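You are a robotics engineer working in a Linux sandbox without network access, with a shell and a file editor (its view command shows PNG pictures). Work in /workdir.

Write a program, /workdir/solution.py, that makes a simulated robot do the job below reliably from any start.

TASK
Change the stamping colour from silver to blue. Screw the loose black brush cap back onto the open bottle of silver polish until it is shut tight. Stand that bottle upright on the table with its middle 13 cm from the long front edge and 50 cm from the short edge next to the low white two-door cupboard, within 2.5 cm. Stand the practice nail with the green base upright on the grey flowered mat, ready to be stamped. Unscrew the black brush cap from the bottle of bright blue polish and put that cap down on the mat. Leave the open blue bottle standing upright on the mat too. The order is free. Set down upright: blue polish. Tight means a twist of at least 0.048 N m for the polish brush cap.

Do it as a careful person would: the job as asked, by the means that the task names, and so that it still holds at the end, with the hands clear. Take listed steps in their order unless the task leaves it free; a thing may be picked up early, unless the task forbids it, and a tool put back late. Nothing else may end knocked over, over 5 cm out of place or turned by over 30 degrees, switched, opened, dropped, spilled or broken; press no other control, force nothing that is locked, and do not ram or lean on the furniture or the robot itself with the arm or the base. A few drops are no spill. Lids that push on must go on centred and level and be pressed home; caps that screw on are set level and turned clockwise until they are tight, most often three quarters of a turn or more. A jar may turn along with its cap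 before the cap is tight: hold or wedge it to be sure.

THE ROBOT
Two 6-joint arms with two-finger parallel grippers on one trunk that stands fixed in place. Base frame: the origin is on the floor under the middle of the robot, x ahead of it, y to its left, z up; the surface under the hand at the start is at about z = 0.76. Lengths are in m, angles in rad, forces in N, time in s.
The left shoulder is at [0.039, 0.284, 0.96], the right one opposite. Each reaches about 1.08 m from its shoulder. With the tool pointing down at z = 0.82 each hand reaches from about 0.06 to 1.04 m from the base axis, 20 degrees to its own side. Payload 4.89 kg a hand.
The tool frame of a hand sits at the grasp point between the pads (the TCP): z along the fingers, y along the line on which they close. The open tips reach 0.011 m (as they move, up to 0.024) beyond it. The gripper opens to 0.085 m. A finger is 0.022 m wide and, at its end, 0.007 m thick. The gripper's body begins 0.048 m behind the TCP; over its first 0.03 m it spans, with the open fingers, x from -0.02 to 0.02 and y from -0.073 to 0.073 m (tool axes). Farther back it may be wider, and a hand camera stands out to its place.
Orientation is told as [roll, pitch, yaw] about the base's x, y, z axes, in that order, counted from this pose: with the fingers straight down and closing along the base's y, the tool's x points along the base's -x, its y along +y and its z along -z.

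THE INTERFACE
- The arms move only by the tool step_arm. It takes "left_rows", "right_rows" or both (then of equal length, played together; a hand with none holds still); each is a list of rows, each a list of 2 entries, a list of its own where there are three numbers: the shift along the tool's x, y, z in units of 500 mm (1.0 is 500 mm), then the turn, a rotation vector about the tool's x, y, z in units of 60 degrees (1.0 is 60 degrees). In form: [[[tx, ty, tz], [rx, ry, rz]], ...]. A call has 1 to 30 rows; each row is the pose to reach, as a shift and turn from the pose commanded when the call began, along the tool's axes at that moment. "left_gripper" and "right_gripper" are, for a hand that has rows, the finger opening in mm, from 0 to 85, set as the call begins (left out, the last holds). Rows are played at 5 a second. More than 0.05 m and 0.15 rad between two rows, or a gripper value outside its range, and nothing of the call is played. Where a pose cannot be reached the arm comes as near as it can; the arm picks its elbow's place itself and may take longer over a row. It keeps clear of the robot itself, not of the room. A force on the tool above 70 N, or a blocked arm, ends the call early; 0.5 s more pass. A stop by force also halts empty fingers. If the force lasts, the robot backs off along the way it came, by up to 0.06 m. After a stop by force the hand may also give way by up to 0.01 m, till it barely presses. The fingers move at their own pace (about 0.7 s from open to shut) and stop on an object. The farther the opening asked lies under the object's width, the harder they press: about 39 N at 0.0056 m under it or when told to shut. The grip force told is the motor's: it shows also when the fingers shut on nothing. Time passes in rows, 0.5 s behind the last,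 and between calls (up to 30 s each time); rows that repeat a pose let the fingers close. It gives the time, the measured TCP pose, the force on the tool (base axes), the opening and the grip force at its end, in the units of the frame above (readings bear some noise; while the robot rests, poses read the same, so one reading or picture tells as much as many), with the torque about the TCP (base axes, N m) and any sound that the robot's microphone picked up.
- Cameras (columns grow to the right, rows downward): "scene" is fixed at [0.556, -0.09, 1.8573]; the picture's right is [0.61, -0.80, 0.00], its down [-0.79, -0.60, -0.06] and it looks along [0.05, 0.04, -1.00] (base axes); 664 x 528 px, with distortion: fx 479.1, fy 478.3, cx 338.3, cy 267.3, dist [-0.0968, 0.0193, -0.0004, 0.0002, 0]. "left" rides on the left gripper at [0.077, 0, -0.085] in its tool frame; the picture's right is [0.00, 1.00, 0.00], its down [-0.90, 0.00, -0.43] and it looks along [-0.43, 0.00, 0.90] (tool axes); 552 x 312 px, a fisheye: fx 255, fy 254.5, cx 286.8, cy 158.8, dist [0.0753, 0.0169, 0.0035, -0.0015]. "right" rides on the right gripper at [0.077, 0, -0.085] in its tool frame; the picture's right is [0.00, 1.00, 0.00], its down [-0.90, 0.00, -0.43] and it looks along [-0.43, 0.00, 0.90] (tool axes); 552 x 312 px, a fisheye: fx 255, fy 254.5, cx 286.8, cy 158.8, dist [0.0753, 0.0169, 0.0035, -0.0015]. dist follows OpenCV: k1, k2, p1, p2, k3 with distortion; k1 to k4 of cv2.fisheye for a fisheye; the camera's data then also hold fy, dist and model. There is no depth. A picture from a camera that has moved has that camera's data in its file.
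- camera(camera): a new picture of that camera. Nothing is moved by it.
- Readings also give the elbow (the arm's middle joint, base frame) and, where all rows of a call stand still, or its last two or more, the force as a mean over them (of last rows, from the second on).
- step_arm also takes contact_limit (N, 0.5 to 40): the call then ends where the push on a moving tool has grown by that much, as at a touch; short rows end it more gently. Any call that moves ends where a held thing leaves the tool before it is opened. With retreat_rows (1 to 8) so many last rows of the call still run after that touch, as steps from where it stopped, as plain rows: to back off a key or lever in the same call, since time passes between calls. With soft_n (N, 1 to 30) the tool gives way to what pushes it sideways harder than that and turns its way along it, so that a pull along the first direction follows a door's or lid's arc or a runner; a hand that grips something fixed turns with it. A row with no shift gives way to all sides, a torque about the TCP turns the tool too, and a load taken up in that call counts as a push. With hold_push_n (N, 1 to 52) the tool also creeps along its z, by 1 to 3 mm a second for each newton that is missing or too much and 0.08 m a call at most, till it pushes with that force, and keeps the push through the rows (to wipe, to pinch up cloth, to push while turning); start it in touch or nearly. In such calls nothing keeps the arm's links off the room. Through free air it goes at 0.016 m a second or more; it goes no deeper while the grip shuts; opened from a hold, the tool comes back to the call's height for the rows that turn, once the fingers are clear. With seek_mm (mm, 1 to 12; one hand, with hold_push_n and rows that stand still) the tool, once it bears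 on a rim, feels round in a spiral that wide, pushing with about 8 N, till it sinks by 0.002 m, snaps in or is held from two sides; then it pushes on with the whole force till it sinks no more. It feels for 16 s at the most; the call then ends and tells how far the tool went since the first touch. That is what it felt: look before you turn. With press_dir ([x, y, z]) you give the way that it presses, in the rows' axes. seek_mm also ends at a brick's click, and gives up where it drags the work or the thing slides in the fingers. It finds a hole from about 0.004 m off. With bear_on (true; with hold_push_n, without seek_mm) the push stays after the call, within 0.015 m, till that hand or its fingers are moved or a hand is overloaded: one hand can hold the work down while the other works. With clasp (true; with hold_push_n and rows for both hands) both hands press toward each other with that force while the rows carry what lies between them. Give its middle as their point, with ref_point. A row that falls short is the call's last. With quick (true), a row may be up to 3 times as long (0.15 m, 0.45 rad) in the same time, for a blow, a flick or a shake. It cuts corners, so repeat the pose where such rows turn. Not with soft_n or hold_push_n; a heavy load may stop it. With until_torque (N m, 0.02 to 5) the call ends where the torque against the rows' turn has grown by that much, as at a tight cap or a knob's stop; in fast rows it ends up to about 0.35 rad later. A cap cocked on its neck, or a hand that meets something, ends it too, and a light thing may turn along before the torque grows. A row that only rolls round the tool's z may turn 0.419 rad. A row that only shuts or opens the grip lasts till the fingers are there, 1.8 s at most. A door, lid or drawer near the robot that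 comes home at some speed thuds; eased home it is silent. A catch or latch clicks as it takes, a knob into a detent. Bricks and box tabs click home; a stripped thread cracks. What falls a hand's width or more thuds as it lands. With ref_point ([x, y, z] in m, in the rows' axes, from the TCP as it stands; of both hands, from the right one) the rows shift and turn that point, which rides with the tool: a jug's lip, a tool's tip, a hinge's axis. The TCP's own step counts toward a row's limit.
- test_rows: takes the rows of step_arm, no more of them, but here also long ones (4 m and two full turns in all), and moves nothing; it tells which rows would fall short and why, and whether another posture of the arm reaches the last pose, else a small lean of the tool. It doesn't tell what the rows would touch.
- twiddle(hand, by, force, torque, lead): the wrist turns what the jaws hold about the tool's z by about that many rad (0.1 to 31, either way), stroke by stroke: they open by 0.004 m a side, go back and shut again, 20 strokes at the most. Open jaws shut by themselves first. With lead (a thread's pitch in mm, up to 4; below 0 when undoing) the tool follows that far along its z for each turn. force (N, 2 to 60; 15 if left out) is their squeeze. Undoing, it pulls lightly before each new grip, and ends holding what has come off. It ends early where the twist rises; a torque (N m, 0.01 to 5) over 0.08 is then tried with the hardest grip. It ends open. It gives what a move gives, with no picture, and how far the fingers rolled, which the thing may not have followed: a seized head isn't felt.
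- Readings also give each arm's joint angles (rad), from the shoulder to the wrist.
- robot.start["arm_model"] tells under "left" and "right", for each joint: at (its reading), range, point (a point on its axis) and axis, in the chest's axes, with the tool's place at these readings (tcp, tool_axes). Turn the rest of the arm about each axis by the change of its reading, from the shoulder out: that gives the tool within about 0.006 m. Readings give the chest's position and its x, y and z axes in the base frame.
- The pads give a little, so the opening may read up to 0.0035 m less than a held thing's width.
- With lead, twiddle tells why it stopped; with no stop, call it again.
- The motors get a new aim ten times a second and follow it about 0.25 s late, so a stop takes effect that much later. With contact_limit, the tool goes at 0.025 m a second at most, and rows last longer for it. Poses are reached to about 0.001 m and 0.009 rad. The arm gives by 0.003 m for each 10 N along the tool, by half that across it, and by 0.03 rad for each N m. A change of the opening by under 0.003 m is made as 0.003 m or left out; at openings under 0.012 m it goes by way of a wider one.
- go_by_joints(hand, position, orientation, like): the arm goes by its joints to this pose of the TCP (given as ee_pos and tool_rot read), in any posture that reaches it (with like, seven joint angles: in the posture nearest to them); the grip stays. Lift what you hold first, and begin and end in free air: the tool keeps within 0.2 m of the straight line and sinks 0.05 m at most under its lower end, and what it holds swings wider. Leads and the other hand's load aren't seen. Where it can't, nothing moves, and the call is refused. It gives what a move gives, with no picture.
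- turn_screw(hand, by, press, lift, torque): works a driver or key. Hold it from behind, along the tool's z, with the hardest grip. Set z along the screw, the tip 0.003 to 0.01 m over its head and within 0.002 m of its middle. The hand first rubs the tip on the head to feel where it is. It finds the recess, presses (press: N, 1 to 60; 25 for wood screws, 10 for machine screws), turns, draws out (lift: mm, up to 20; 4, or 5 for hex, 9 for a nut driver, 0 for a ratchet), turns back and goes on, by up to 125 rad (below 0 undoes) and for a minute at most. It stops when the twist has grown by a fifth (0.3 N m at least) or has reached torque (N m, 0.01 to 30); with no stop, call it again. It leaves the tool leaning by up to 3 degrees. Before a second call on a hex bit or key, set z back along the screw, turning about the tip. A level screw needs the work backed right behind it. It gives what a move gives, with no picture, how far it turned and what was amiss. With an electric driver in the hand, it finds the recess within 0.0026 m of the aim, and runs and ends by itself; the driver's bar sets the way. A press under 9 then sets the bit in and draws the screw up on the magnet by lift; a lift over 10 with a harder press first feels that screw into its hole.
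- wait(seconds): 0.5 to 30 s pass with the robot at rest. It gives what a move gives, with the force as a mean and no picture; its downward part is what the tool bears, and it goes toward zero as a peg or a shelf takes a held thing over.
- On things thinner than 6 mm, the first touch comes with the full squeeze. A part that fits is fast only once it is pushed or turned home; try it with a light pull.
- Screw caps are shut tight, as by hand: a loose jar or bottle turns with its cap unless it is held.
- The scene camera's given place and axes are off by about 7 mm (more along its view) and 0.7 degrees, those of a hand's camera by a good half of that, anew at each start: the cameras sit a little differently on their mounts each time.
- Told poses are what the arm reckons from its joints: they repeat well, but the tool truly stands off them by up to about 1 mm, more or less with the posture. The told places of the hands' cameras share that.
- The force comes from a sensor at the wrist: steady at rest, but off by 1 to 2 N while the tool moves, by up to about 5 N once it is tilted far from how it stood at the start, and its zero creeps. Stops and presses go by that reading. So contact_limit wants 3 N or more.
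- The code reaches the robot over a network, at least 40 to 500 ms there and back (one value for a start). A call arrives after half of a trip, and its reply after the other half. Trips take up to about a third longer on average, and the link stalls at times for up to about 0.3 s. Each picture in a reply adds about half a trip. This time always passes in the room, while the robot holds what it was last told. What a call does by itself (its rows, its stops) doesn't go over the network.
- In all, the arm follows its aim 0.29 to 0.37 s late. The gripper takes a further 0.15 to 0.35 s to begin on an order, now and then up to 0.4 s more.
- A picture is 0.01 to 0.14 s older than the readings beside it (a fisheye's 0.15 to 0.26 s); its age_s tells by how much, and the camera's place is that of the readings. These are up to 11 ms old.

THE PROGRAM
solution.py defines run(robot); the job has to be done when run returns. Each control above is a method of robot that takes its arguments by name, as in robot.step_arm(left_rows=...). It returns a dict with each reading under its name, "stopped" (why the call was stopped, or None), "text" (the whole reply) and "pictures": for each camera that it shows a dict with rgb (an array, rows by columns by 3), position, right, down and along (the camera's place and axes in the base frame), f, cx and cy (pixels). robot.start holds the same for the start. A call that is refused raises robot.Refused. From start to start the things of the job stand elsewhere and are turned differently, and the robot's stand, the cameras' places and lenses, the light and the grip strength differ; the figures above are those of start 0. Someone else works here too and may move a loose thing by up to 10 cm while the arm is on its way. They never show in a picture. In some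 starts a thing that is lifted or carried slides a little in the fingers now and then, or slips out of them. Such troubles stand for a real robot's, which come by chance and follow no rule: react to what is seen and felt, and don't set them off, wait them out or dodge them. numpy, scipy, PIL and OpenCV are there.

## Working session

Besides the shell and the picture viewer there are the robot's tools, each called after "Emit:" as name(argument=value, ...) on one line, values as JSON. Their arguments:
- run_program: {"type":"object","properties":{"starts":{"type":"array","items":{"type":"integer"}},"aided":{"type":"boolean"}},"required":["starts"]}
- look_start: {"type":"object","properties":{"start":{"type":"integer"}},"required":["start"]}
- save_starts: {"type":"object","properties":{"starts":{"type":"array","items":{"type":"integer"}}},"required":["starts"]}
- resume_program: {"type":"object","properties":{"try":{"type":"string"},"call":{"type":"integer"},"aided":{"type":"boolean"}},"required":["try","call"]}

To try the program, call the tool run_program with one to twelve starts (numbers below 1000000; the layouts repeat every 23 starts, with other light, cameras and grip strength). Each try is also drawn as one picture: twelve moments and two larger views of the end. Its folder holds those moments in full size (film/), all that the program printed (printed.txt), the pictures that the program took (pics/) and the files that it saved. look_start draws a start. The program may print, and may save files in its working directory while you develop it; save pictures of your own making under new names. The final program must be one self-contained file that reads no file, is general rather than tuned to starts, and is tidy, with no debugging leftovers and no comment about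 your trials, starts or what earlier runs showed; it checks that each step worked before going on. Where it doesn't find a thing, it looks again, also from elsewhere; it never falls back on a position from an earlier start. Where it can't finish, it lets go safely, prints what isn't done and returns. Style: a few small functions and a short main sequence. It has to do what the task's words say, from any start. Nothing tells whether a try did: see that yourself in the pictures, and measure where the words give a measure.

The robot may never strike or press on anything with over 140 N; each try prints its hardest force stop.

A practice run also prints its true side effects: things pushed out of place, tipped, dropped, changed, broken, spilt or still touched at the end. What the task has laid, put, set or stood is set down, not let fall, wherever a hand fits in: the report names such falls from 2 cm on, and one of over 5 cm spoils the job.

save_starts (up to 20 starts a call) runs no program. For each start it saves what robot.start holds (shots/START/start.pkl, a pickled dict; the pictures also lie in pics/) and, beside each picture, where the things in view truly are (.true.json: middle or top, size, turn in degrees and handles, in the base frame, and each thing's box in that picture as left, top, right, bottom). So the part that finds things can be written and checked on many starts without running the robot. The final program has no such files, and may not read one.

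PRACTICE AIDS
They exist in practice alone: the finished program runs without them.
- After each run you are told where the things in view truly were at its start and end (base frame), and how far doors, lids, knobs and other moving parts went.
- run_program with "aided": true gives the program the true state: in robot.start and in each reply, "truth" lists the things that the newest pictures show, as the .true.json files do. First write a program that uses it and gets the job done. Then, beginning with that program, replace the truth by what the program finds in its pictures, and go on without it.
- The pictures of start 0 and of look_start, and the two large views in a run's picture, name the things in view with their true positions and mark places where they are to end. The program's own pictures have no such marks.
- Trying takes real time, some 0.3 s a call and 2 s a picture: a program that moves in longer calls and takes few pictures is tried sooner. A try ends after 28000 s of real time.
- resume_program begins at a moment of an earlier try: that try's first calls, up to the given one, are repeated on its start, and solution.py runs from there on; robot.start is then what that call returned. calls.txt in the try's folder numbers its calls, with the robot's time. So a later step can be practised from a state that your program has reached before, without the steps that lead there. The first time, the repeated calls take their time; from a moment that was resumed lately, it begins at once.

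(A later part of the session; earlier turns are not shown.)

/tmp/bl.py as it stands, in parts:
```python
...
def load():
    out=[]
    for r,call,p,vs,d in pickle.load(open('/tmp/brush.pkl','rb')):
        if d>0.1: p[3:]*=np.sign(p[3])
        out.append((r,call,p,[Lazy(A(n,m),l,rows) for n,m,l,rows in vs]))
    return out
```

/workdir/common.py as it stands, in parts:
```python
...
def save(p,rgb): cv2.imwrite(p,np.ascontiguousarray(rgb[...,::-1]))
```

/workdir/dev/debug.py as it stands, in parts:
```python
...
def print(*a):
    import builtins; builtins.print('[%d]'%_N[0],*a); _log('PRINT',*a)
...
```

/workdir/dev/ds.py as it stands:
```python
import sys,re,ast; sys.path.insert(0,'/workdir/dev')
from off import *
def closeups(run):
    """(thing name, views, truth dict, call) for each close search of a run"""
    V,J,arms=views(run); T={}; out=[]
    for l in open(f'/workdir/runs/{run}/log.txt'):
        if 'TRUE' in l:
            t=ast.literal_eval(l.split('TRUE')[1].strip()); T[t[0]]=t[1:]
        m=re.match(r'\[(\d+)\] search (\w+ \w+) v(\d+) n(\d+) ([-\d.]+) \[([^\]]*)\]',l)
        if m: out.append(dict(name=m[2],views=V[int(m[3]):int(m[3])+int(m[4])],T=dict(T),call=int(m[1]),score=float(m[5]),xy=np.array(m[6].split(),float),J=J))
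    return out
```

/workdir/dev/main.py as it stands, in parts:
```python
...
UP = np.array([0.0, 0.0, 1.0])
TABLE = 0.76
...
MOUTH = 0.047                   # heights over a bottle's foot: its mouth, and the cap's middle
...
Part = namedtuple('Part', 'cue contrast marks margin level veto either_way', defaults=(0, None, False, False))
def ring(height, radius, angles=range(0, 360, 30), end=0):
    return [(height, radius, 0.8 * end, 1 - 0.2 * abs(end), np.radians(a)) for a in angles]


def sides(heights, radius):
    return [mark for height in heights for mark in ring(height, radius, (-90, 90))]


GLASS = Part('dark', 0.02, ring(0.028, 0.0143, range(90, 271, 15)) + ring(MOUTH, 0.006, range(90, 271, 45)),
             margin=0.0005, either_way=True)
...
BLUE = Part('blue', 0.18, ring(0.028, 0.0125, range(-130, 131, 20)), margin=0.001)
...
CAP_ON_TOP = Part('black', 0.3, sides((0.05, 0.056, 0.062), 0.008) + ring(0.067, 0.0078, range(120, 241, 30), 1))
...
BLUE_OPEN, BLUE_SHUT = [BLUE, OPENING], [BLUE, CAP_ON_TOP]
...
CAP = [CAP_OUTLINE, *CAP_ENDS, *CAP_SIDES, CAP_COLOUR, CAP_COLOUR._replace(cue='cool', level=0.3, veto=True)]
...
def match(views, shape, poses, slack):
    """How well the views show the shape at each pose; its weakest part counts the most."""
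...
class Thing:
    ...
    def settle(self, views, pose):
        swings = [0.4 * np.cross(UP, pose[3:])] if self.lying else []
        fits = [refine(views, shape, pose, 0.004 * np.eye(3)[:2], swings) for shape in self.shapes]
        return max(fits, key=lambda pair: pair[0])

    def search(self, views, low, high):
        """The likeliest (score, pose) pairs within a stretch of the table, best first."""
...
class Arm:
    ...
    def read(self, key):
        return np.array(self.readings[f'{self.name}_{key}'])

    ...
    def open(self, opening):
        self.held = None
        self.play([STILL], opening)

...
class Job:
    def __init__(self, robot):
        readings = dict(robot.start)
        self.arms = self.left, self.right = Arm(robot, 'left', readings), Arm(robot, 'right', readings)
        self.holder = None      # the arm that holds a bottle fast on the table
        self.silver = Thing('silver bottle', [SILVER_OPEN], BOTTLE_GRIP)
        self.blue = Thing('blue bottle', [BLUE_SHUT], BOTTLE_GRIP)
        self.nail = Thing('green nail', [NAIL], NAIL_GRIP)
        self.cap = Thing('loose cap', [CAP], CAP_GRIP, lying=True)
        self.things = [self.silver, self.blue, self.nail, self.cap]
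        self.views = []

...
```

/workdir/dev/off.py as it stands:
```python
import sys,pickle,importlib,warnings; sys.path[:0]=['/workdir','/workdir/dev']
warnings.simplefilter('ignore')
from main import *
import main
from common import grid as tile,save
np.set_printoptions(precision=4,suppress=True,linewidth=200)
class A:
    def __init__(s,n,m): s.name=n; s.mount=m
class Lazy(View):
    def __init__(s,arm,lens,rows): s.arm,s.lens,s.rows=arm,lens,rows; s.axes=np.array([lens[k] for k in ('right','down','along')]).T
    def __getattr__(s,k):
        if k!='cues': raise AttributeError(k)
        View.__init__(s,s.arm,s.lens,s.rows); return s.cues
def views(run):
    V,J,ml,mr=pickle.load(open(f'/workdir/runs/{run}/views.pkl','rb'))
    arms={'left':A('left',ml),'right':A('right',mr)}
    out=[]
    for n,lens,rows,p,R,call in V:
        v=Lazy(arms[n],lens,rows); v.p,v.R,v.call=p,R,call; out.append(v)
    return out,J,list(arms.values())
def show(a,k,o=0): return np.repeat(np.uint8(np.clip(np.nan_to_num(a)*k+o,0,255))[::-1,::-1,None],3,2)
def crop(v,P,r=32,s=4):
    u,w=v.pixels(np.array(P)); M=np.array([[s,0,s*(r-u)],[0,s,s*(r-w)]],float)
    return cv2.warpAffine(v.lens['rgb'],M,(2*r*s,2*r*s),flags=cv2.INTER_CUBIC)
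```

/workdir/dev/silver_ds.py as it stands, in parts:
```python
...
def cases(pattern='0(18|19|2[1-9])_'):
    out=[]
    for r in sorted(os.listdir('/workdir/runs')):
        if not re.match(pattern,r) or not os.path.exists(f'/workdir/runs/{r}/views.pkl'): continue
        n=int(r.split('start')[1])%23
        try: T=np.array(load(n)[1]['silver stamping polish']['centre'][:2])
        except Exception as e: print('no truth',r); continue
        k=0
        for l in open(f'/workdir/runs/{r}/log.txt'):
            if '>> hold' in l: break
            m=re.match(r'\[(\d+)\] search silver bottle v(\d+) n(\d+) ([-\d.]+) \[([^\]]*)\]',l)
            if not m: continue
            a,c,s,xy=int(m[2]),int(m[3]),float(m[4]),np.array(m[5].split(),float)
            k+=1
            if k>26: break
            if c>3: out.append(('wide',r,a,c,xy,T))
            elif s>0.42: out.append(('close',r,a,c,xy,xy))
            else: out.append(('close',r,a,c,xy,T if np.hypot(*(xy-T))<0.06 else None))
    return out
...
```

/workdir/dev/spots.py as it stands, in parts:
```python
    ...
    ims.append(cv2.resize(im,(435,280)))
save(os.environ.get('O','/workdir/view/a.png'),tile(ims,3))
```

Emit:
run_program(starts=[19,42,101,102,103,104], aided=false)

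```text
start 19: the program ran to its end; ended at 742 s after 389 calls; force stops 0; side effects: none; picture: runs/023_start19/film.png
truly, at the start (base frame, m): silver stamping polish middle [0.782, -0.199, 0.783], turned -119.0 degrees; table front strip top [0.655, -0.05, 0.76], turned -90.0 degrees; practice nail on the green stand middle [0.949, 0.192, 0.777], turned -44.0 degrees; flowered work mat middle [0.948, -0.05, 0.761], turned -90.0 degrees; blue stamping polish middle [0.7, -0.2, 0.783], turned -90.0 degrees; polish brush cap middle [0.7, -0.2, 0.798], turned -90.0 degrees; sticky roll middle [0.74, 0.399, 0.783], turned to -0.0 degrees (shut 0.0, open 360.0); polish brush cap middle [0.865, -0.365, 0.798], turned -101.0 degrees; practice nail on the pink stand middle [0.85, 0.205, 0.777], turned -86.0 degrees; practice nail on the white stand middle [0.84, 0.12, 0.778], turned -95.0 degrees; lint roller middle [0.74, 0.451, 0.783], turned -90.0 degrees; polish brush cap middle [0.87, -0.43, 0.798], turned -59.0 degrees; practice nail on the yellow stand middle [0.855, 0.265, 0.777], turned -68.0 degrees; practice nail on the grey stand middle [0.833, 0.065, 0.778], turned -78.0 degrees; white stamping polish middle [0.865, -0.365, 0.783], turned -101.0 degrees
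truly, at the end (base frame, m): silver stamping polish middle [0.661, 0.2, 0.783], turned -147.0 degrees; table front strip top [0.655, -0.05, 0.76], turned -90.0 degrees; practice nail on the green stand middle [0.857, -0.004, 0.778], turned -15.0 degrees; flowered work mat middle [0.948, -0.049, 0.761], turned -90.0 degrees; blue stamping polish middle [0.878, -0.189, 0.785], turned -66.0 degrees; sticky roll middle [0.74, 0.399, 0.783], turned to -0.0 degrees (shut 0.0, open 360.0); polish brush cap middle [0.661, 0.2, 0.798], turned -14.0 degrees; lint roller middle [0.74, 0.451, 0.783], turned -90.0 degrees; polish brush cap middle [0.865, -0.365, 0.798], turned -101.0 degrees; polish brush cap middle [0.87, -0.43, 0.798], turned -59.0 degrees; white stamping polish middle [0.865, -0.365, 0.783], turned -101.0 degrees
truly, parts that move: sticky roll turns from 0 (shut) to 360 (open) degrees: -0 at the start, -0 to -0 on the way, -0 at the end; jelly stamper head slides from 0 (shut) to 4 (open) mm: -0 at the start, -0 to -0 on the way, -0 at the end; dispenser lid turns from 0 (shut) to 125 (open) degrees: 0 at the start, 0 to 0 on the way, 0 at the end; dryer fan turns from 0 (shut) to 360 (open) degrees: 0 at the start, 0 to 0 on the way, 0 at the end
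[389] Done.

start 42: the program ran to its end; ended at 730 s after 356 calls; force stops 0; side effects: none; picture: runs/023_start42/film.png
truly, at the start (base frame, m): silver stamping polish middle [0.782, -0.199, 0.783], turned -119.0 degrees; table front strip top [0.655, -0.05, 0.76], turned -90.0 degrees; practice nail on the green stand middle [0.949, 0.192, 0.777], turned -44.0 degrees; flowered work mat middle [0.948, -0.05, 0.761], turned -90.0 degrees; blue stamping polish middle [0.7, -0.2, 0.783], turned -90.0 degrees; sticky roll middle [0.74, 0.399, 0.783], turned to -0.0 degrees (shut 0.0, open 360.0); polish brush cap middle [0.7, -0.2, 0.798], turned -90.0 degrees; lint roller middle [0.74, 0.45, 0.783], turned -90.0 degrees; practice nail on the yellow stand middle [0.855, 0.265, 0.777], turned -68.0 degrees; practice nail on the pink stand middle [0.85, 0.205, 0.777], turned -86.0 degrees; polish brush cap middle [0.865, -0.365, 0.798], turned -101.0 degrees; polish brush cap middle [0.87, -0.43, 0.798], turned -59.0 degrees; practice nail on the white stand middle [0.84, 0.12, 0.778], turned -95.0 degrees; dotting tool middle [0.862, 0.33, 0.764], turned -4.0 degrees; practice nail on the grey stand middle [0.833, 0.065, 0.778], turned -78.0 degrees; clean-up brush middle [0.864, 0.373, 0.764], turned 3.0 degrees
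truly, at the end (base frame, m): silver stamping polish middle [0.659, 0.202, 0.783], turned -137.0 degrees; table front strip top [0.655, -0.05, 0.76], turned -90.0 degrees; practice nail on the green stand middle [0.852, -0.004, 0.778], turned -13.0 degrees; flowered work mat middle [0.948, -0.05, 0.761], turned -90.0 degrees; blue stamping polish middle [0.877, -0.189, 0.785], turned -59.0 degrees; polish brush cap middle [0.659, 0.202, 0.798], turned -7.0 degrees; sticky roll middle [0.74, 0.399, 0.783], turned to -0.0 degrees (shut 0.0, open 360.0); lint roller middle [0.74, 0.45, 0.783], turned -90.0 degrees; polish brush cap middle [0.865, -0.365, 0.798], turned -101.0 degrees; polish brush cap middle [0.87, -0.43, 0.798], turned -59.0 degrees; white stamping polish middle [0.865, -0.365, 0.783], turned -101.0 degrees
truly, parts that move: sticky roll turns from 0 (shut) to 360 (open) degrees: -0 at the start, -0 to -0 on the way, -0 at the end; jelly stamper head slides from 0 (shut) to 4 (open) mm: -0 at the start, -0 to -0 on the way, -0 at the end; dispenser lid turns from 0 (shut) to 125 (open) degrees: 0 at the start, 0 to 0 on the way, 0 at the end; dryer fan turns from 0 (shut) to 360 (open) degrees: 0 at the start, 0 to 0 on the way, 0 at the end
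[356] Done.

start 101: the program ran to its end; ended at 798 s after 358 calls; force stops 0; side effects: none; picture: runs/023_start101/film.png
truly, at the start (base frame, m): silver stamping polish middle [0.605, -0.048, 0.783], turned -12.0 degrees; table front strip top [0.655, -0.05, 0.76], turned -90.0 degrees; practice nail on the green stand middle [0.954, 0.197, 0.777], turned 41.0 degrees; flowered work mat middle [0.948, -0.05, 0.761], turned -90.0 degrees; blue stamping polish middle [0.7, -0.2, 0.783], turned -90.0 degrees; polish brush cap middle [0.7, -0.2, 0.798], turned -90.0 degrees; sticky roll middle [0.74, 0.399, 0.783], turned to -0.0 degrees (shut 0.0, open 360.0); lint roller middle [0.74, 0.45, 0.783], turned -90.0 degrees; practice nail on the pink stand middle [0.85, 0.205, 0.777], turned -86.0 degrees; practice nail on the white stand middle [0.84, 0.12, 0.778], turned -95.0 degrees; practice nail on the yellow stand middle [0.855, 0.265, 0.777], turned -68.0 degrees; polish brush cap middle [0.865, -0.365, 0.798], turned -101.0 degrees
truly, at the end (base frame, m): silver stamping polish middle [0.655, 0.202, 0.783], turned -48.0 degrees; table front strip top [0.655, -0.05, 0.76], turned -90.0 degrees; practice nail on the green stand middle [0.855, -0.01, 0.778], turned 88.0 degrees; flowered work mat middle [0.948, -0.05, 0.761], turned -90.0 degrees; blue stamping polish middle [0.866, -0.193, 0.785], turned -82.0 degrees; polish brush cap middle [0.655, 0.202, 0.798], turned -5.0 degrees; sticky roll middle [0.74, 0.399, 0.783], turned to -0.0 degrees (shut 0.0, open 360.0); lint roller middle [0.74, 0.45, 0.783], turned -90.0 degrees; polish brush cap middle [0.865, -0.365, 0.798], turned -101.0 degrees; polish brush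 cap middle [0.87, -0.43, 0.798], turned -59.0 degrees; white stamping polish middle [0.865, -0.365, 0.783], turned -101.0 degrees; gel polish bottle middle [0.87, -0.43, 0.783], turned -59.0 degrees
truly, parts that move: sticky roll turns from 0 (shut) to 360 (open) degrees: -0 at the start, -0 to -0 on the way, -0 at the end; jelly stamper head slides from 0 (shut) to 4 (open) mm: -0 at the start, -0 to -0 on the way, -0 at the end; dispenser lid turns from 0 (shut) to 125 (open) degrees: 0 at the start, 0 to 0 on the way, 0 at the end; dryer fan turns from 0 (shut) to 360 (open) degrees: 0 at the start, 0 to 0 on the way, 0 at the end
[358] Done.

start 102: the program ran to its end; ended at 692 s after 369 calls; force stops 0; side effects: none; picture: runs/023_start102/film.png
truly, at the start (base frame, m): silver stamping polish middle [0.571, 0.1, 0.783], turned -25.0 degrees; table front strip top [0.605, -0.1, 0.76], turned -90.0 degrees; practice nail on the green stand middle [0.899, 0.159, 0.777], turned -35.0 degrees; flowered work mat middle [0.898, -0.1, 0.761], turned -90.0 degrees; blue stamping polish middle [0.65, -0.25, 0.783], turned -90.0 degrees; polish brush cap middle [0.65, -0.25, 0.798], turned -90.0 degrees; polish brush cap middle [0.815, -0.415, 0.798], turned -101.0 degrees; polish brush cap middle [0.875, -0.36, 0.798], turned -87.0 degrees; white stamping polish middle [0.815, -0.415, 0.783], turned -101.0 degrees; polish brush cap middle [0.891, -0.115, 0.77], turned 32.0 degrees; practice nail on the grey stand middle [0.783, 0.015, 0.778], turned -78.0 degrees; scraper card middle [0.899, -0.189, 0.762], turned -93.0 degrees; black stamping polish middle [0.875, -0.36, 0.783], turned -87.0 degrees; polish brush cap middle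 [0.82, -0.48, 0.798], turned -59.0 degrees; penguin stamping plate middle [0.889, -0.088, 0.762], turned 126.0 degrees; polish brush cap middle [0.885, -0.42, 0.798], turned -73.0 degrees
truly, at the end (base frame, m): silver stamping polish middle [0.609, 0.152, 0.783], turned 7.0 degrees; table front strip top [0.605, -0.1, 0.76], turned -90.0 degrees; practice nail on the green stand middle [0.806, -0.051, 0.778], turned -4.0 degrees; flowered work mat middle [0.898, -0.1, 0.761], turned -90.0 degrees; blue stamping polish middle [0.828, -0.24, 0.785], turned -64.0 degrees; lint roller middle [0.69, 0.4, 0.783], turned -90.0 degrees; sticky roll middle [0.69, 0.349, 0.783], turned to -0.0 degrees (shut 0.0, open 360.0); polish brush cap middle [0.609, 0.152, 0.798], turned -9.0 degrees; polish brush cap middle [0.815, -0.415, 0.798], turned -101.0 degrees; polish brush cap middle [0.82, -0.48, 0.798], turned -59.0 degrees; white stamping polish middle [0.815, -0.415, 0.783], turned -101.0 degrees; gel polish bottle middle [0.82, -0.48, 0.783], turned -59.0 degrees; clean-up brush middle [0.814, 0.323, 0.764], turned 3.0 degrees; polish brush cap middle [0.875, -0.36, 0.798], turned -87.0 degrees; dotting tool middle [0.812, 0.28, 0.764], turned -4.0 degrees; polish brush cap middle [0.885, -0.42, 0.798], turned -73.0 degrees
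truly, parts that move: sticky roll turns from 0 (shut) to 360 (open) degrees: -0 at the start, -0 to -0 on the way, -0 at the end; jelly stamper head slides from 0 (shut) to 4 (open) mm: -0 at the start, -0 to -0 on the way, -0 at the end; dispenser lid turns from 0 (shut) to 125 (open) degrees: 0 at the start, 0 to 0 on the way, 0 at the end; dryer fan turns from 0 (shut) to 360 (open) degrees: 0 at the start, 0 to 0 on the way, 0 at the end
[51] shut_silver: the silver bottle has slipped from the fingers
[369] Done.

start 103: the program ran to its end; ended at 806 s after 383 calls; force stops 0; side effects: none; picture: runs/023_start103/film.png
truly, at the start (base frame, m): silver stamping polish middle [0.597, 0.197, 0.783], turned 176.0 degrees; table front strip top [0.555, 0.0, 0.76], turned -90.0 degrees; practice nail on the green stand middle [0.865, 0.258, 0.777], turned -90.0 degrees; flowered work mat middle [0.848, 0.0, 0.761], turned -90.0 degrees; blue stamping polish middle [0.6, -0.15, 0.783], turned -90.0 degrees; polish brush cap middle [0.6, -0.15, 0.798], turned -90.0 degrees; sticky roll middle [0.64, 0.449, 0.783], turned to -0.0 degrees (shut 0.0, open 360.0); practice nail on the yellow stand middle [0.755, 0.315, 0.777], turned -68.0 degrees; practice nail on the pink stand middle [0.75, 0.255, 0.777], turned -86.0 degrees; dotting tool middle [0.762, 0.38, 0.764], turned -4.0 degrees; lint roller middle [0.64, 0.5, 0.783], turned -90.0 degrees; clean-up brush middle [0.765, 0.423, 0.764], turned 3.0 degrees; practice nail on the purple stand middle [0.822, 0.318, 0.777], turned -98.0 degrees; practice nail on the white stand middle [0.74, 0.17, 0.778], turned -95.0 degrees; practice nail on the black stand middle [0.8, 0.175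, 0.778], turned -104.0 degrees; jelly stamper head middle [0.87, 0.165, 0.813], slid to -0.0 (shut 0.0, open 0.004)
truly, at the end (base frame, m): silver stamping polish middle [0.555, 0.253, 0.783], turned -157.0 degrees; table front strip top [0.555, 0.0, 0.76], turned -90.0 degrees; practice nail on the green stand middle [0.757, 0.048, 0.778], turned -74.0 degrees; flowered work mat middle [0.848, 0.0, 0.761], turned -90.0 degrees; blue stamping polish middle [0.771, -0.146, 0.785], turned -85.0 degrees; polish brush cap middle [0.555, 0.253, 0.798], turned 2.0 degrees; sticky roll middle [0.64, 0.449, 0.783], turned to -0.0 degrees (shut 0.0, open 360.0); lint roller middle [0.64, 0.5, 0.783], turned -90.0 degrees; polish brush cap middle [0.77, -0.38, 0.798], turned -59.0 degrees; polish brush cap middle [0.765, -0.315, 0.798], turned -101.0 degrees; gel polish bottle middle [0.77, -0.38, 0.783], turned -59.0 degrees; practice nail on the yellow stand middle [0.755, 0.315, 0.777], turned -68.0 degrees; white stamping polish middle [0.765, -0.315, 0.783], turned -101.0 degrees; clean-up brush middle [0.765, 0.423, 0.764], turned 3.0 degrees; dotting tool middle [0.762, 0.38, 0.764], turned -4.0 degrees; practice nail on the pink stand middle [0.75, 0.255, 0.777], turned -86.0 degrees
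truly, parts that move: sticky roll turns from 0 (shut) to 360 (open) degrees: -0 at the start, -0 to -0 on the way, -0 at the end; jelly stamper head slides from 0 (shut) to 4 (open) mm: -0 at the start, -0 to -0 on the way, -0 at the end; dispenser lid turns from 0 (shut) to 125 (open) degrees: 0 at the start, 0 to 0 on the way, 0 at the end; long timer key slides from 0 (shut) to 2 (open) mm: -0 at the start, -0 to -0 on the way, -0 at the end; stop key slides from 0 (shut) to 2 (open) mm: -0 at the start, -0 to -0 on the way, -0 at the end; short timer key slides from 0 (shut) to 2 (open) mm: -0 at the start, -0 to -0 on the way, -0 at the end; dryer fan turns from 0 (shut) to 360 (open) degrees: 0 at the start, 0 to 0 on the way, 0 at the end
[383] Done.

start 104: the program ran to its end; ended at 760 s after 376 calls; force stops 0; side effects: none; picture: runs/023_start104/film.png
truly, at the start (base frame, m): silver stamping polish middle [0.566, -0.219, 0.783], turned 145.0 degrees; table front strip top [0.605, -0.05, 0.76], turned -90.0 degrees; practice nail on the green stand middle [0.928, 0.204, 0.777], turned 5.0 degrees; flowered work mat middle [0.898, -0.05, 0.761], turned -90.0 degrees; blue stamping polish middle [0.65, -0.2, 0.783], turned -90.0 degrees; polish brush cap middle [0.815, -0.365, 0.798], turned -101.0 degrees; polish brush cap middle [0.82, -0.43, 0.798], turned -59.0 degrees; polish brush cap middle [0.65, -0.2, 0.798], turned -90.0 degrees; polish brush cap middle [0.875, -0.31, 0.798], turned -87.0 degrees; white stamping polish middle [0.815, -0.365, 0.783], turned -101.0 degrees; polish brush cap middle [0.885, -0.37, 0.798], turned -73.0 degrees; gel polish bottle middle [0.82, -0.43, 0.783], turned -59.0 degrees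; sticky roll middle [0.69, 0.399, 0.783], turned to -0.0 degrees (shut 0.0, open 360.0); black stamping polish middle [0.875, -0.31, 0.783], turned -87.0 degrees; top coat bottle middle [0.885, -0.37, 0.783], turned -73.0 degrees; practice nail on the yellow stand middle [0.805, 0.265, 0.777], turned -68.0 degrees
truly, at the end (base frame, m): silver stamping polish middle [0.608, 0.203, 0.783], turned 134.0 degrees; table front strip top [0.605, -0.05, 0.76], turned -90.0 degrees; practice nail on the green stand middle [0.807, -0.009, 0.778], turned 4.0 degrees; flowered work mat middle [0.898, -0.05, 0.761], turned -90.0 degrees; blue stamping polish middle [0.823, -0.188, 0.785], turned -86.0 degrees; sticky roll middle [0.69, 0.399, 0.783], turned to -0.0 degrees (shut 0.0, open 360.0); lint roller middle [0.69, 0.45, 0.783], turned -90.0 degrees; polish brush cap middle [0.608, 0.203, 0.798], turned 0.0 degrees; polish brush cap middle [0.815, -0.365, 0.798], turned -101.0 degrees; polish brush cap middle [0.82, -0.43, 0.798], turned -59.0 degrees; white stamping polish middle [0.815, -0.365, 0.783], turned -101.0 degrees; gel polish bottle middle [0.82, -0.43, 0.783], turned -59.0 degrees; clean-up brush middle [0.814, 0.373, 0.764], turned 3.0 degrees; practice nail on the yellow stand middle [0.805, 0.265, 0.777], turned -68.0 degrees; dotting tool middle [0.812, 0.33, 0.764], turned -4.0 degrees; practice nail on the pink stand middle [0.8, 0.205, 0.777], turned -86.0 degrees
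truly, parts that move: sticky roll turns from 0 (shut) to 360 (open) degrees: -0 at the start, -0 to -0 on the way, -0 at the end; jelly stamper head slides from 0 (shut) to 4 (open) mm: -0 at the start, -0 to -0 on the way, -0 at the end; dispenser lid turns from 0 (shut) to 125 (open) degrees: 0 at the start, 0 to 0 on the way, 0 at the end; dryer fan turns from 0 (shut) to 360 (open) degrees: 0 at the start, 0 to 0 on the way, 0 at the end; long timer key slides from 0 (shut) to 2 (open) mm: -0 at the start, -0 to -0 on the way, -0 at the end; stop key slides from 0 (shut) to 2 (open) mm: -0 at the start, -0 to -0 on the way, -0 at the end
[311] place_nail: the fingers did not get hold of it
[376] Done.
```

```bash
cd /workdir && cat > dev/ends.py <<'E'
"""montage of the last four close looks of each run (works on pics/ of any run with views.pkl), and score margins"""
import sys,re,glob,os; sys.path.insert(0,'/workdir/dev')
from ds import *
rows=[]
for r in sorted(glob.glob('/workdir/runs/'+sys.argv[1]+'*')):
    r=os.path.basename(r); C=closeups(r); ims=[]; txt=''
    for n in ('silver bottle','loose cap','blue bottle','green nail'):
        cs=[c for c in C if c['name']==n]; c=cs[-1]
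        ims.append(crop(c['views'][1],np.r_[c['xy'],0.78],40,2))
        txt+=' %s survey %.2f close '%(n.split()[0],cs[0]['score'])+','.join('%.0f'%(100*c['score']) for c in cs[1:])
    cv2.putText(ims[0],r[4:],(2,12),0,0.45,(255,0,0),1); rows.append(np.hstack(ims)); print(r,txt)
save('/workdir/view/a.png',tile(rows,2))
E
timeout 300 python dev/ends.py 023; grep -B7 -A9 "did not get hold" runs/023_start104/log.txt | cut -c1-140
```

```text
023_start101  silver survey 0.49 close 50,48,59,54,52 loose survey 0.48 close 56,68,68 blue survey 0.58 close 58,56,54,70,69 green survey 0.58 close 61,55,56
023_start102  silver survey 0.35 close 54,54,52,65,58,48 loose survey 0.52 close 60,70,70 blue survey 0.53 close 61,57,48,66,70 green survey 0.59 close 59,56,57
023_start103  silver survey 0.50 close 48,48,58,56,54 loose survey 0.48 close 32,26,33,28,30,56,68,69 blue survey 0.58 close 60,57,61,46,52 green survey 0.59 close 54,52,52
023_start104  silver survey 0.47 close 50,47,63,58,51 loose survey 0.46 close 60,69,69 blue survey 0.57 close 61,57,64,71,72 green survey 0.57 close 56,2,58,55,56,56
023_start19  silver survey 0.30 close 49,49,58,47,52 loose survey 0.48 close 57,70,69 blue survey 0.55 close 60,48,37,62,41,61,43,71,71 green survey 0.55 close 55,56,56
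023_start42  silver survey 0.35 close 48,47,62,57,56 loose survey 0.54 close 56,70,70 blue survey 0.57 close 59,58,50,69,70 green survey 0.60 close 63,57,57
[305] roomiest -> [ 0.807 -0.009  0.761]
[305] >> take  left green nail
[307]   play left None (contact_limit) [0.9265 0.2048 0.8677] yaw -44 F [ 1.4 -0.5  0.7] Tz 0.030 w 40.8/0 
[308]     refine (v69) p -> (0.594 [0.9279 0.2036 0.76   0.     0.     1.    ])
[309]   play left None (contact_limit) [0.9275 0.2045 0.7963] yaw -44 F [0.7 0.  0.6] Tz 0.020 w 40.8/0 
[310]   play left 7 {} [0.9274 0.2045 0.7964] yaw -44 F [ 1.4 -0.4  0.7] Tz 0.010 w 7.2/0 
[311]   play left 40 {} [0.9274 0.2045 0.7964] yaw -44 F [ 1.1 -0.4  0.7] Tz 0.020 w 40.4/0 
[311] PRINT place_nail: the fingers did not get hold of it
[311] >> make_safe 
[312] >> place_nail 
[318] search green nail v70 n3 0.017 [0.9217 0.2115]  2nd 0.006 [0.95 0.22]
[324] search green nail v73 n3 0.581 [0.9308 0.2941]  2nd 0.235 [0.85 0.11]
[330] search green nail v76 n3 0.552 [0.9308 0.2946]  2nd 0.183 [0.89 0.27]
[330] roomiest -> [ 0.807 -0.009  0.761]
[330] >> take  left green nail
[332]   play left None (contact_limit) [0.9292 0.2944 0.8667] yaw 7 F [0.4 0.  1.1] Tz 0.040 w 40.4/0 
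[333]     refine (v79) p -> (0.603 [0.9313 0.2941 0.76   0.     0.     1.    ])
```

View /workdir/view/a.png

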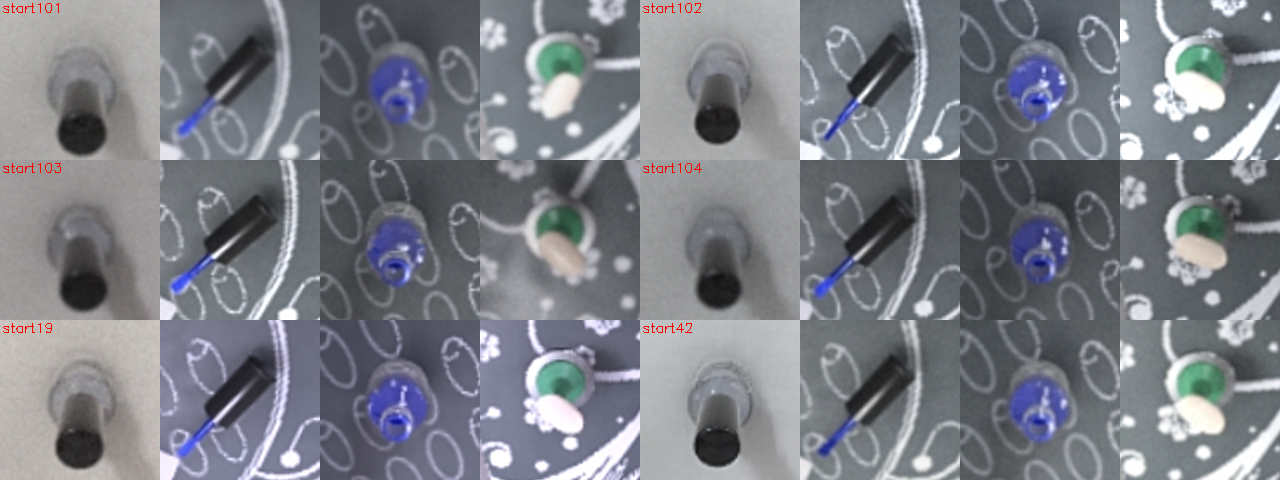

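```bash
cd /workdir && cat > /tmp/m.py <<'E'
import sys; sys.path.insert(0,'/workdir/dev')
from ds import *
rows=[]
for r,n,sh,ly in (('023_start103','loose cap',CAP,True),('023_start19','blue bottle',BLUE_OPEN,False),('023_start103','blue bottle',BLUE_OPEN,False)):
    for c in closeups(r):
        if c['name']!=n or len(c['views'])!=3 or c['score']>0.57 or (not ly and c['score']>0.47): continue
        vs=c['views']; s,p=Thing('',[sh],None,ly).search(vs,c['xy']-.006,c['xy']+.006)[0]
        print(r,c['call'],vs[0].arm.name,'%.2f %.2f'%(c['score'],s),p,[round(float(match(vs,[q._replace(veto=False)],p[None],0.0003)[0]),2) for q in sh])
        rows.append(np.hstack([crop(v,p[:3]+[0,0,0.0 if ly else 0.03],36,3) for v in vs]))
save('/workdir/view/a.png',tile(rows,2))
E
timeout 300 python /tmp/m.py
```

```text
023_start103 69 left 0.32 0.35 [0.7529 0.4241 0.7695 0.9988 0.0496 0.    ] [0.35, 0.49, 0.24, 0.55, 0.68, 0.33, -2.0]
023_start103 75 left 0.26 0.25 [ 0.7483  0.4218  0.7695  0.9819 -0.1894  0.    ] [0.35, 0.56, 0.15, 0.41, 0.49, 0.16, -1.99]
023_start103 81 left 0.33 0.33 [0.757  0.4245 0.7695 0.9899 0.1417 0.    ] [0.34, 0.46, 0.25, 0.53, 0.63, 0.25, -2.0]
023_start103 87 left 0.28 0.36 [0.7558 0.4241 0.7695 0.965  0.2623 0.    ] [0.33, 0.61, 0.49, 0.45, 0.57, 0.27, -1.98]
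023_start103 93 left 0.30 0.34 [ 0.7597  0.4222  0.7695  0.9789 -0.2042  0.    ] [0.35, 0.61, 0.27, 0.47, 0.46, 0.27, -1.97]
023_start103 100 right 0.56 0.56 [ 0.8274 -0.023   0.7695  0.9242  0.3819  0.    ] [0.46, 0.82, 0.78, 0.61, 0.51, 0.81, -1.9]
023_start19 273 left 0.37 0.37 [0.6236 0.0263 0.76   0.     0.     1.    ] [0.39, 0.36]
023_start19 285 left 0.41 0.34 [0.6277 0.0204 0.76   0.     0.     1.    ] [0.47, 0.3]
023_start19 317 left 0.43 0.43 [0.6246 0.0234 0.76   0.     0.     1.    ] [0.6, 0.37]
023_start103 331 right 0.46 0.46 [ 0.7684 -0.146   0.76    0.      0.      1.    ] [0.58, 0.42]
```

View /workdir/view/a.png

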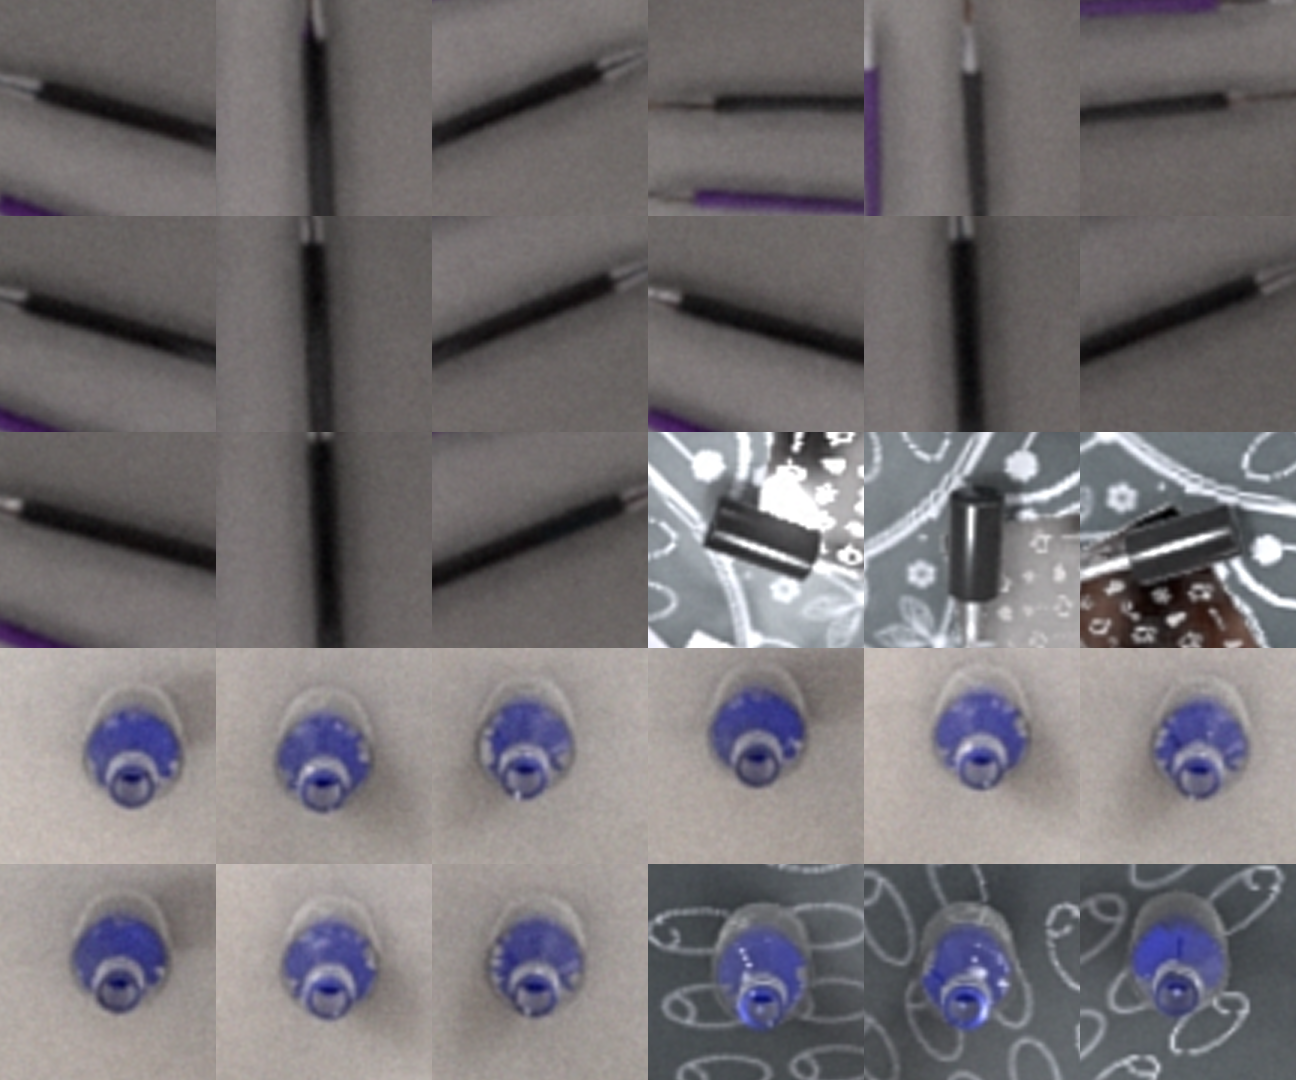

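```bash
cd /workdir && cat > /tmp/n.py <<'E'
import sys,os,re,pickle; sys.path.insert(0,'/workdir/dev')
from ds import *
E=lambda m,c=0.04,cue='dark',mg=0: Part(cue,c,m,margin=mg,either_way=True)
which=sys.argv[1]
if which=='blue':
    sh={'old':BLUE_OPEN,'g':[BLUE,GLASS],'only':[BLUE],'n5':[BLUE,E(ring(MOUTH,.005,range(0,360,30)),.02,mg=.0005)],'n6':[BLUE,E(ring(MOUTH,.006,range(90,271,20))+sides((.04,.043),.006),.02,mg=.0005)],
    'in':[BLUE,Part('blue',.1,ring(.028,.008,range(-130,131,20)),level=.25)],
    'in2':[BLUE,Part('blue',.1,ring(.028,.009,range(-130,131,20))+ring(MOUTH,.004),level=.25)]}
    ev=lambda vs,xy,d=.005:[Thing('',[s],None).search(vs,xy-d,xy+d)[0][0] if d>.006 else Thing('',[s],None).settle(vs,np.r_[xy,TABLE,UP])[0] for s in sh.values()]
    print(list(sh)); R=[]
    for r in sorted(os.listdir('/workdir/runs')):
        if not re.match('0(19|21|23)_',r) or not os.path.exists(f'/workdir/runs/{r}/views.pkl'): continue
        C=closeups(r); k=max(i for i,c in enumerate(C) if c['name']=='loose cap' and i<len(C)-4)
        L=[int(l[1:l.index(']')]) for l in open(f'/workdir/runs/{r}/log.txt') if '>> place_blue' in l][0]
        for c in C:
            if c['name']=='blue bottle' and c['call']>L and c['views'][0].p[2]<0.93:
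                x=ev(c['views'],c['xy']); R.append(x)
    print(len(R)); print(np.percentile(R,[0,10,50],axis=0).round(2))
    for r in ('022_start19','022_start4'):
        V,J,_=views(r); M=J['mat'].mean(0)
        for i,d in ((0,(-0.023,-0.26)),(8,(-0.048,0.175))): print('neg',r,d,np.round(ev(V[17+3*i:20+3*i],M+d,.03),2))
    c=[c for c in closeups('023_start101') if c['name']=='loose cap'][-1]; print('neg cap',np.round(ev(c['views'],c['xy'],.04),2))
else:
    sys.path.insert(0,'/tmp'); from bl import load
    base=CAP[:-2]
    col=lambda r,l: Part('black',0.08,sides((-0.012,-0.004,0.004,0.012),r),level=l)
    sh={'old':CAP,**{'%s/%s'%(r,l):base+[col(r,l),CAP[-1]] for r,l in ((.006,.75),(.007,.75),(.0065,.65))}}
    print(list(sh)); R=[]
    for r,call,p,vs in load(): R.append([Thing('c',[s],None,True).settle(vs,p)[0] for s in sh.values()])
    print(np.percentile(R,[0,10,50],axis=0).round(2))
    for c in closeups('023_start103'):
        if c['name']=='loose cap' and c['call']<95: print(len(c['views']),np.round([Thing('c',[s],None,True).search(c['views'],c['xy']-.02,c['xy']+.02)[0][0] for s in sh.values()],2),flush=True)
E
(timeout 570 python /tmp/n.py blue > /tmp/g.txt 2>&1 &  timeout 570 python /tmp/n.py cap > /tmp/f_wide.txt 2>&1; wait); cat /tmp/g.txt /tmp/f_wide.txt
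```

```text
['old', 'g', 'only', 'n5', 'n6', 'in', 'in2']
58
[[0.34 0.16 0.6  0.17 0.22 0.52 0.26]
 [0.47 0.21 0.69 0.28 0.26 0.59 0.5 ]
 [0.69 0.33 0.71 0.37 0.33 0.65 0.68]]
neg 022_start19 (-0.023, -0.26) [ 0.19  0.1   0.13  0.09  0.08 -1.28 -1.29]
neg 022_start19 (-0.048, 0.175) [0.28 0.12 0.44 0.21 0.15 0.46 0.24]
neg 022_start4 (-0.023, -0.26) [ 0.19  0.03  0.12  0.05  0.06 -1.3  -1.31]
neg 022_start4 (-0.048, 0.175) [0.36 0.16 0.45 0.17 0.16 0.42 0.31]
neg cap [ 0.28  0.06  0.2   0.16  0.18 -0.35 -0.69]
['old', '0.006/0.75', '0.007/0.75', '0.0065/0.65']
[[0.48 0.48 0.48 0.48]
 [0.57 0.57 0.56 0.57]
 [0.68 0.68 0.68 0.68]]
17 [0.49 0.23 0.16 0.39]
3 [ 0.32  0.02 -0.11  0.16]
3 [ 0.26 -0.12 -0.21 -0.05]
3 [ 0.32 -0.02 -0.12  0.14]
3 [ 0.38  0.12 -0.07  0.22]
3 [ 0.39  0.12 -0.1   0.25]
```

```bash
cd /workdir && python - <<'E'
s=open('/tmp/n.py').read()
a=s.index("    sh={'old':BLUE_OPEN"); b=s.index("    ev=lambda")
s=s[:a]+"""    B=lambda angs,r=.0125,mg=.001,c=.18: Part('blue',c,ring(.028,r,angs),margin=mg)
    sh={'2':[B(range(-130,-9,20)),B(range(10,131,20))],
        '3':[B(range(-130,-49,20)),B(range(-40,41,20)),B(range(50,131,20))],
        '3c':[B(range(-130,-49,20),c=.25),B(range(-40,41,20),c=.25),B(range(50,131,20),c=.25)],
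        '3cap':[B(range(-130,-49,20)),B(range(-40,41,20)),B(range(50,131,20)),CAP_ON_TOP._replace(veto=True)],
        'sidesonly':[B(range(-120,-59,15)),B(range(60,121,15))]}
"""+s[b:]
open('/tmp/n.py','w').write(s)
E
timeout 570 python /tmp/n.py blue
```

```text
['2', '3', '3c', '3cap', 'sidesonly']
58
[[0.59 0.58 0.5  0.47 0.56]
 [0.68 0.68 0.61 0.54 0.67]
 [0.7  0.7  0.63 0.63 0.71]]
neg 022_start19 (-0.023, -0.26) [ 0.13  0.13  0.1  -0.01  0.16]
neg 022_start19 (-0.048, 0.175) [0.37 0.34 0.3  0.19 0.3 ]
neg 022_start4 (-0.023, -0.26) [0.11 0.1  0.08 0.02 0.11]
neg 022_start4 (-0.048, 0.175) [0.36 0.37 0.33 0.21 0.36]
neg cap [0.19 0.14 0.12 0.09 0.19]
```

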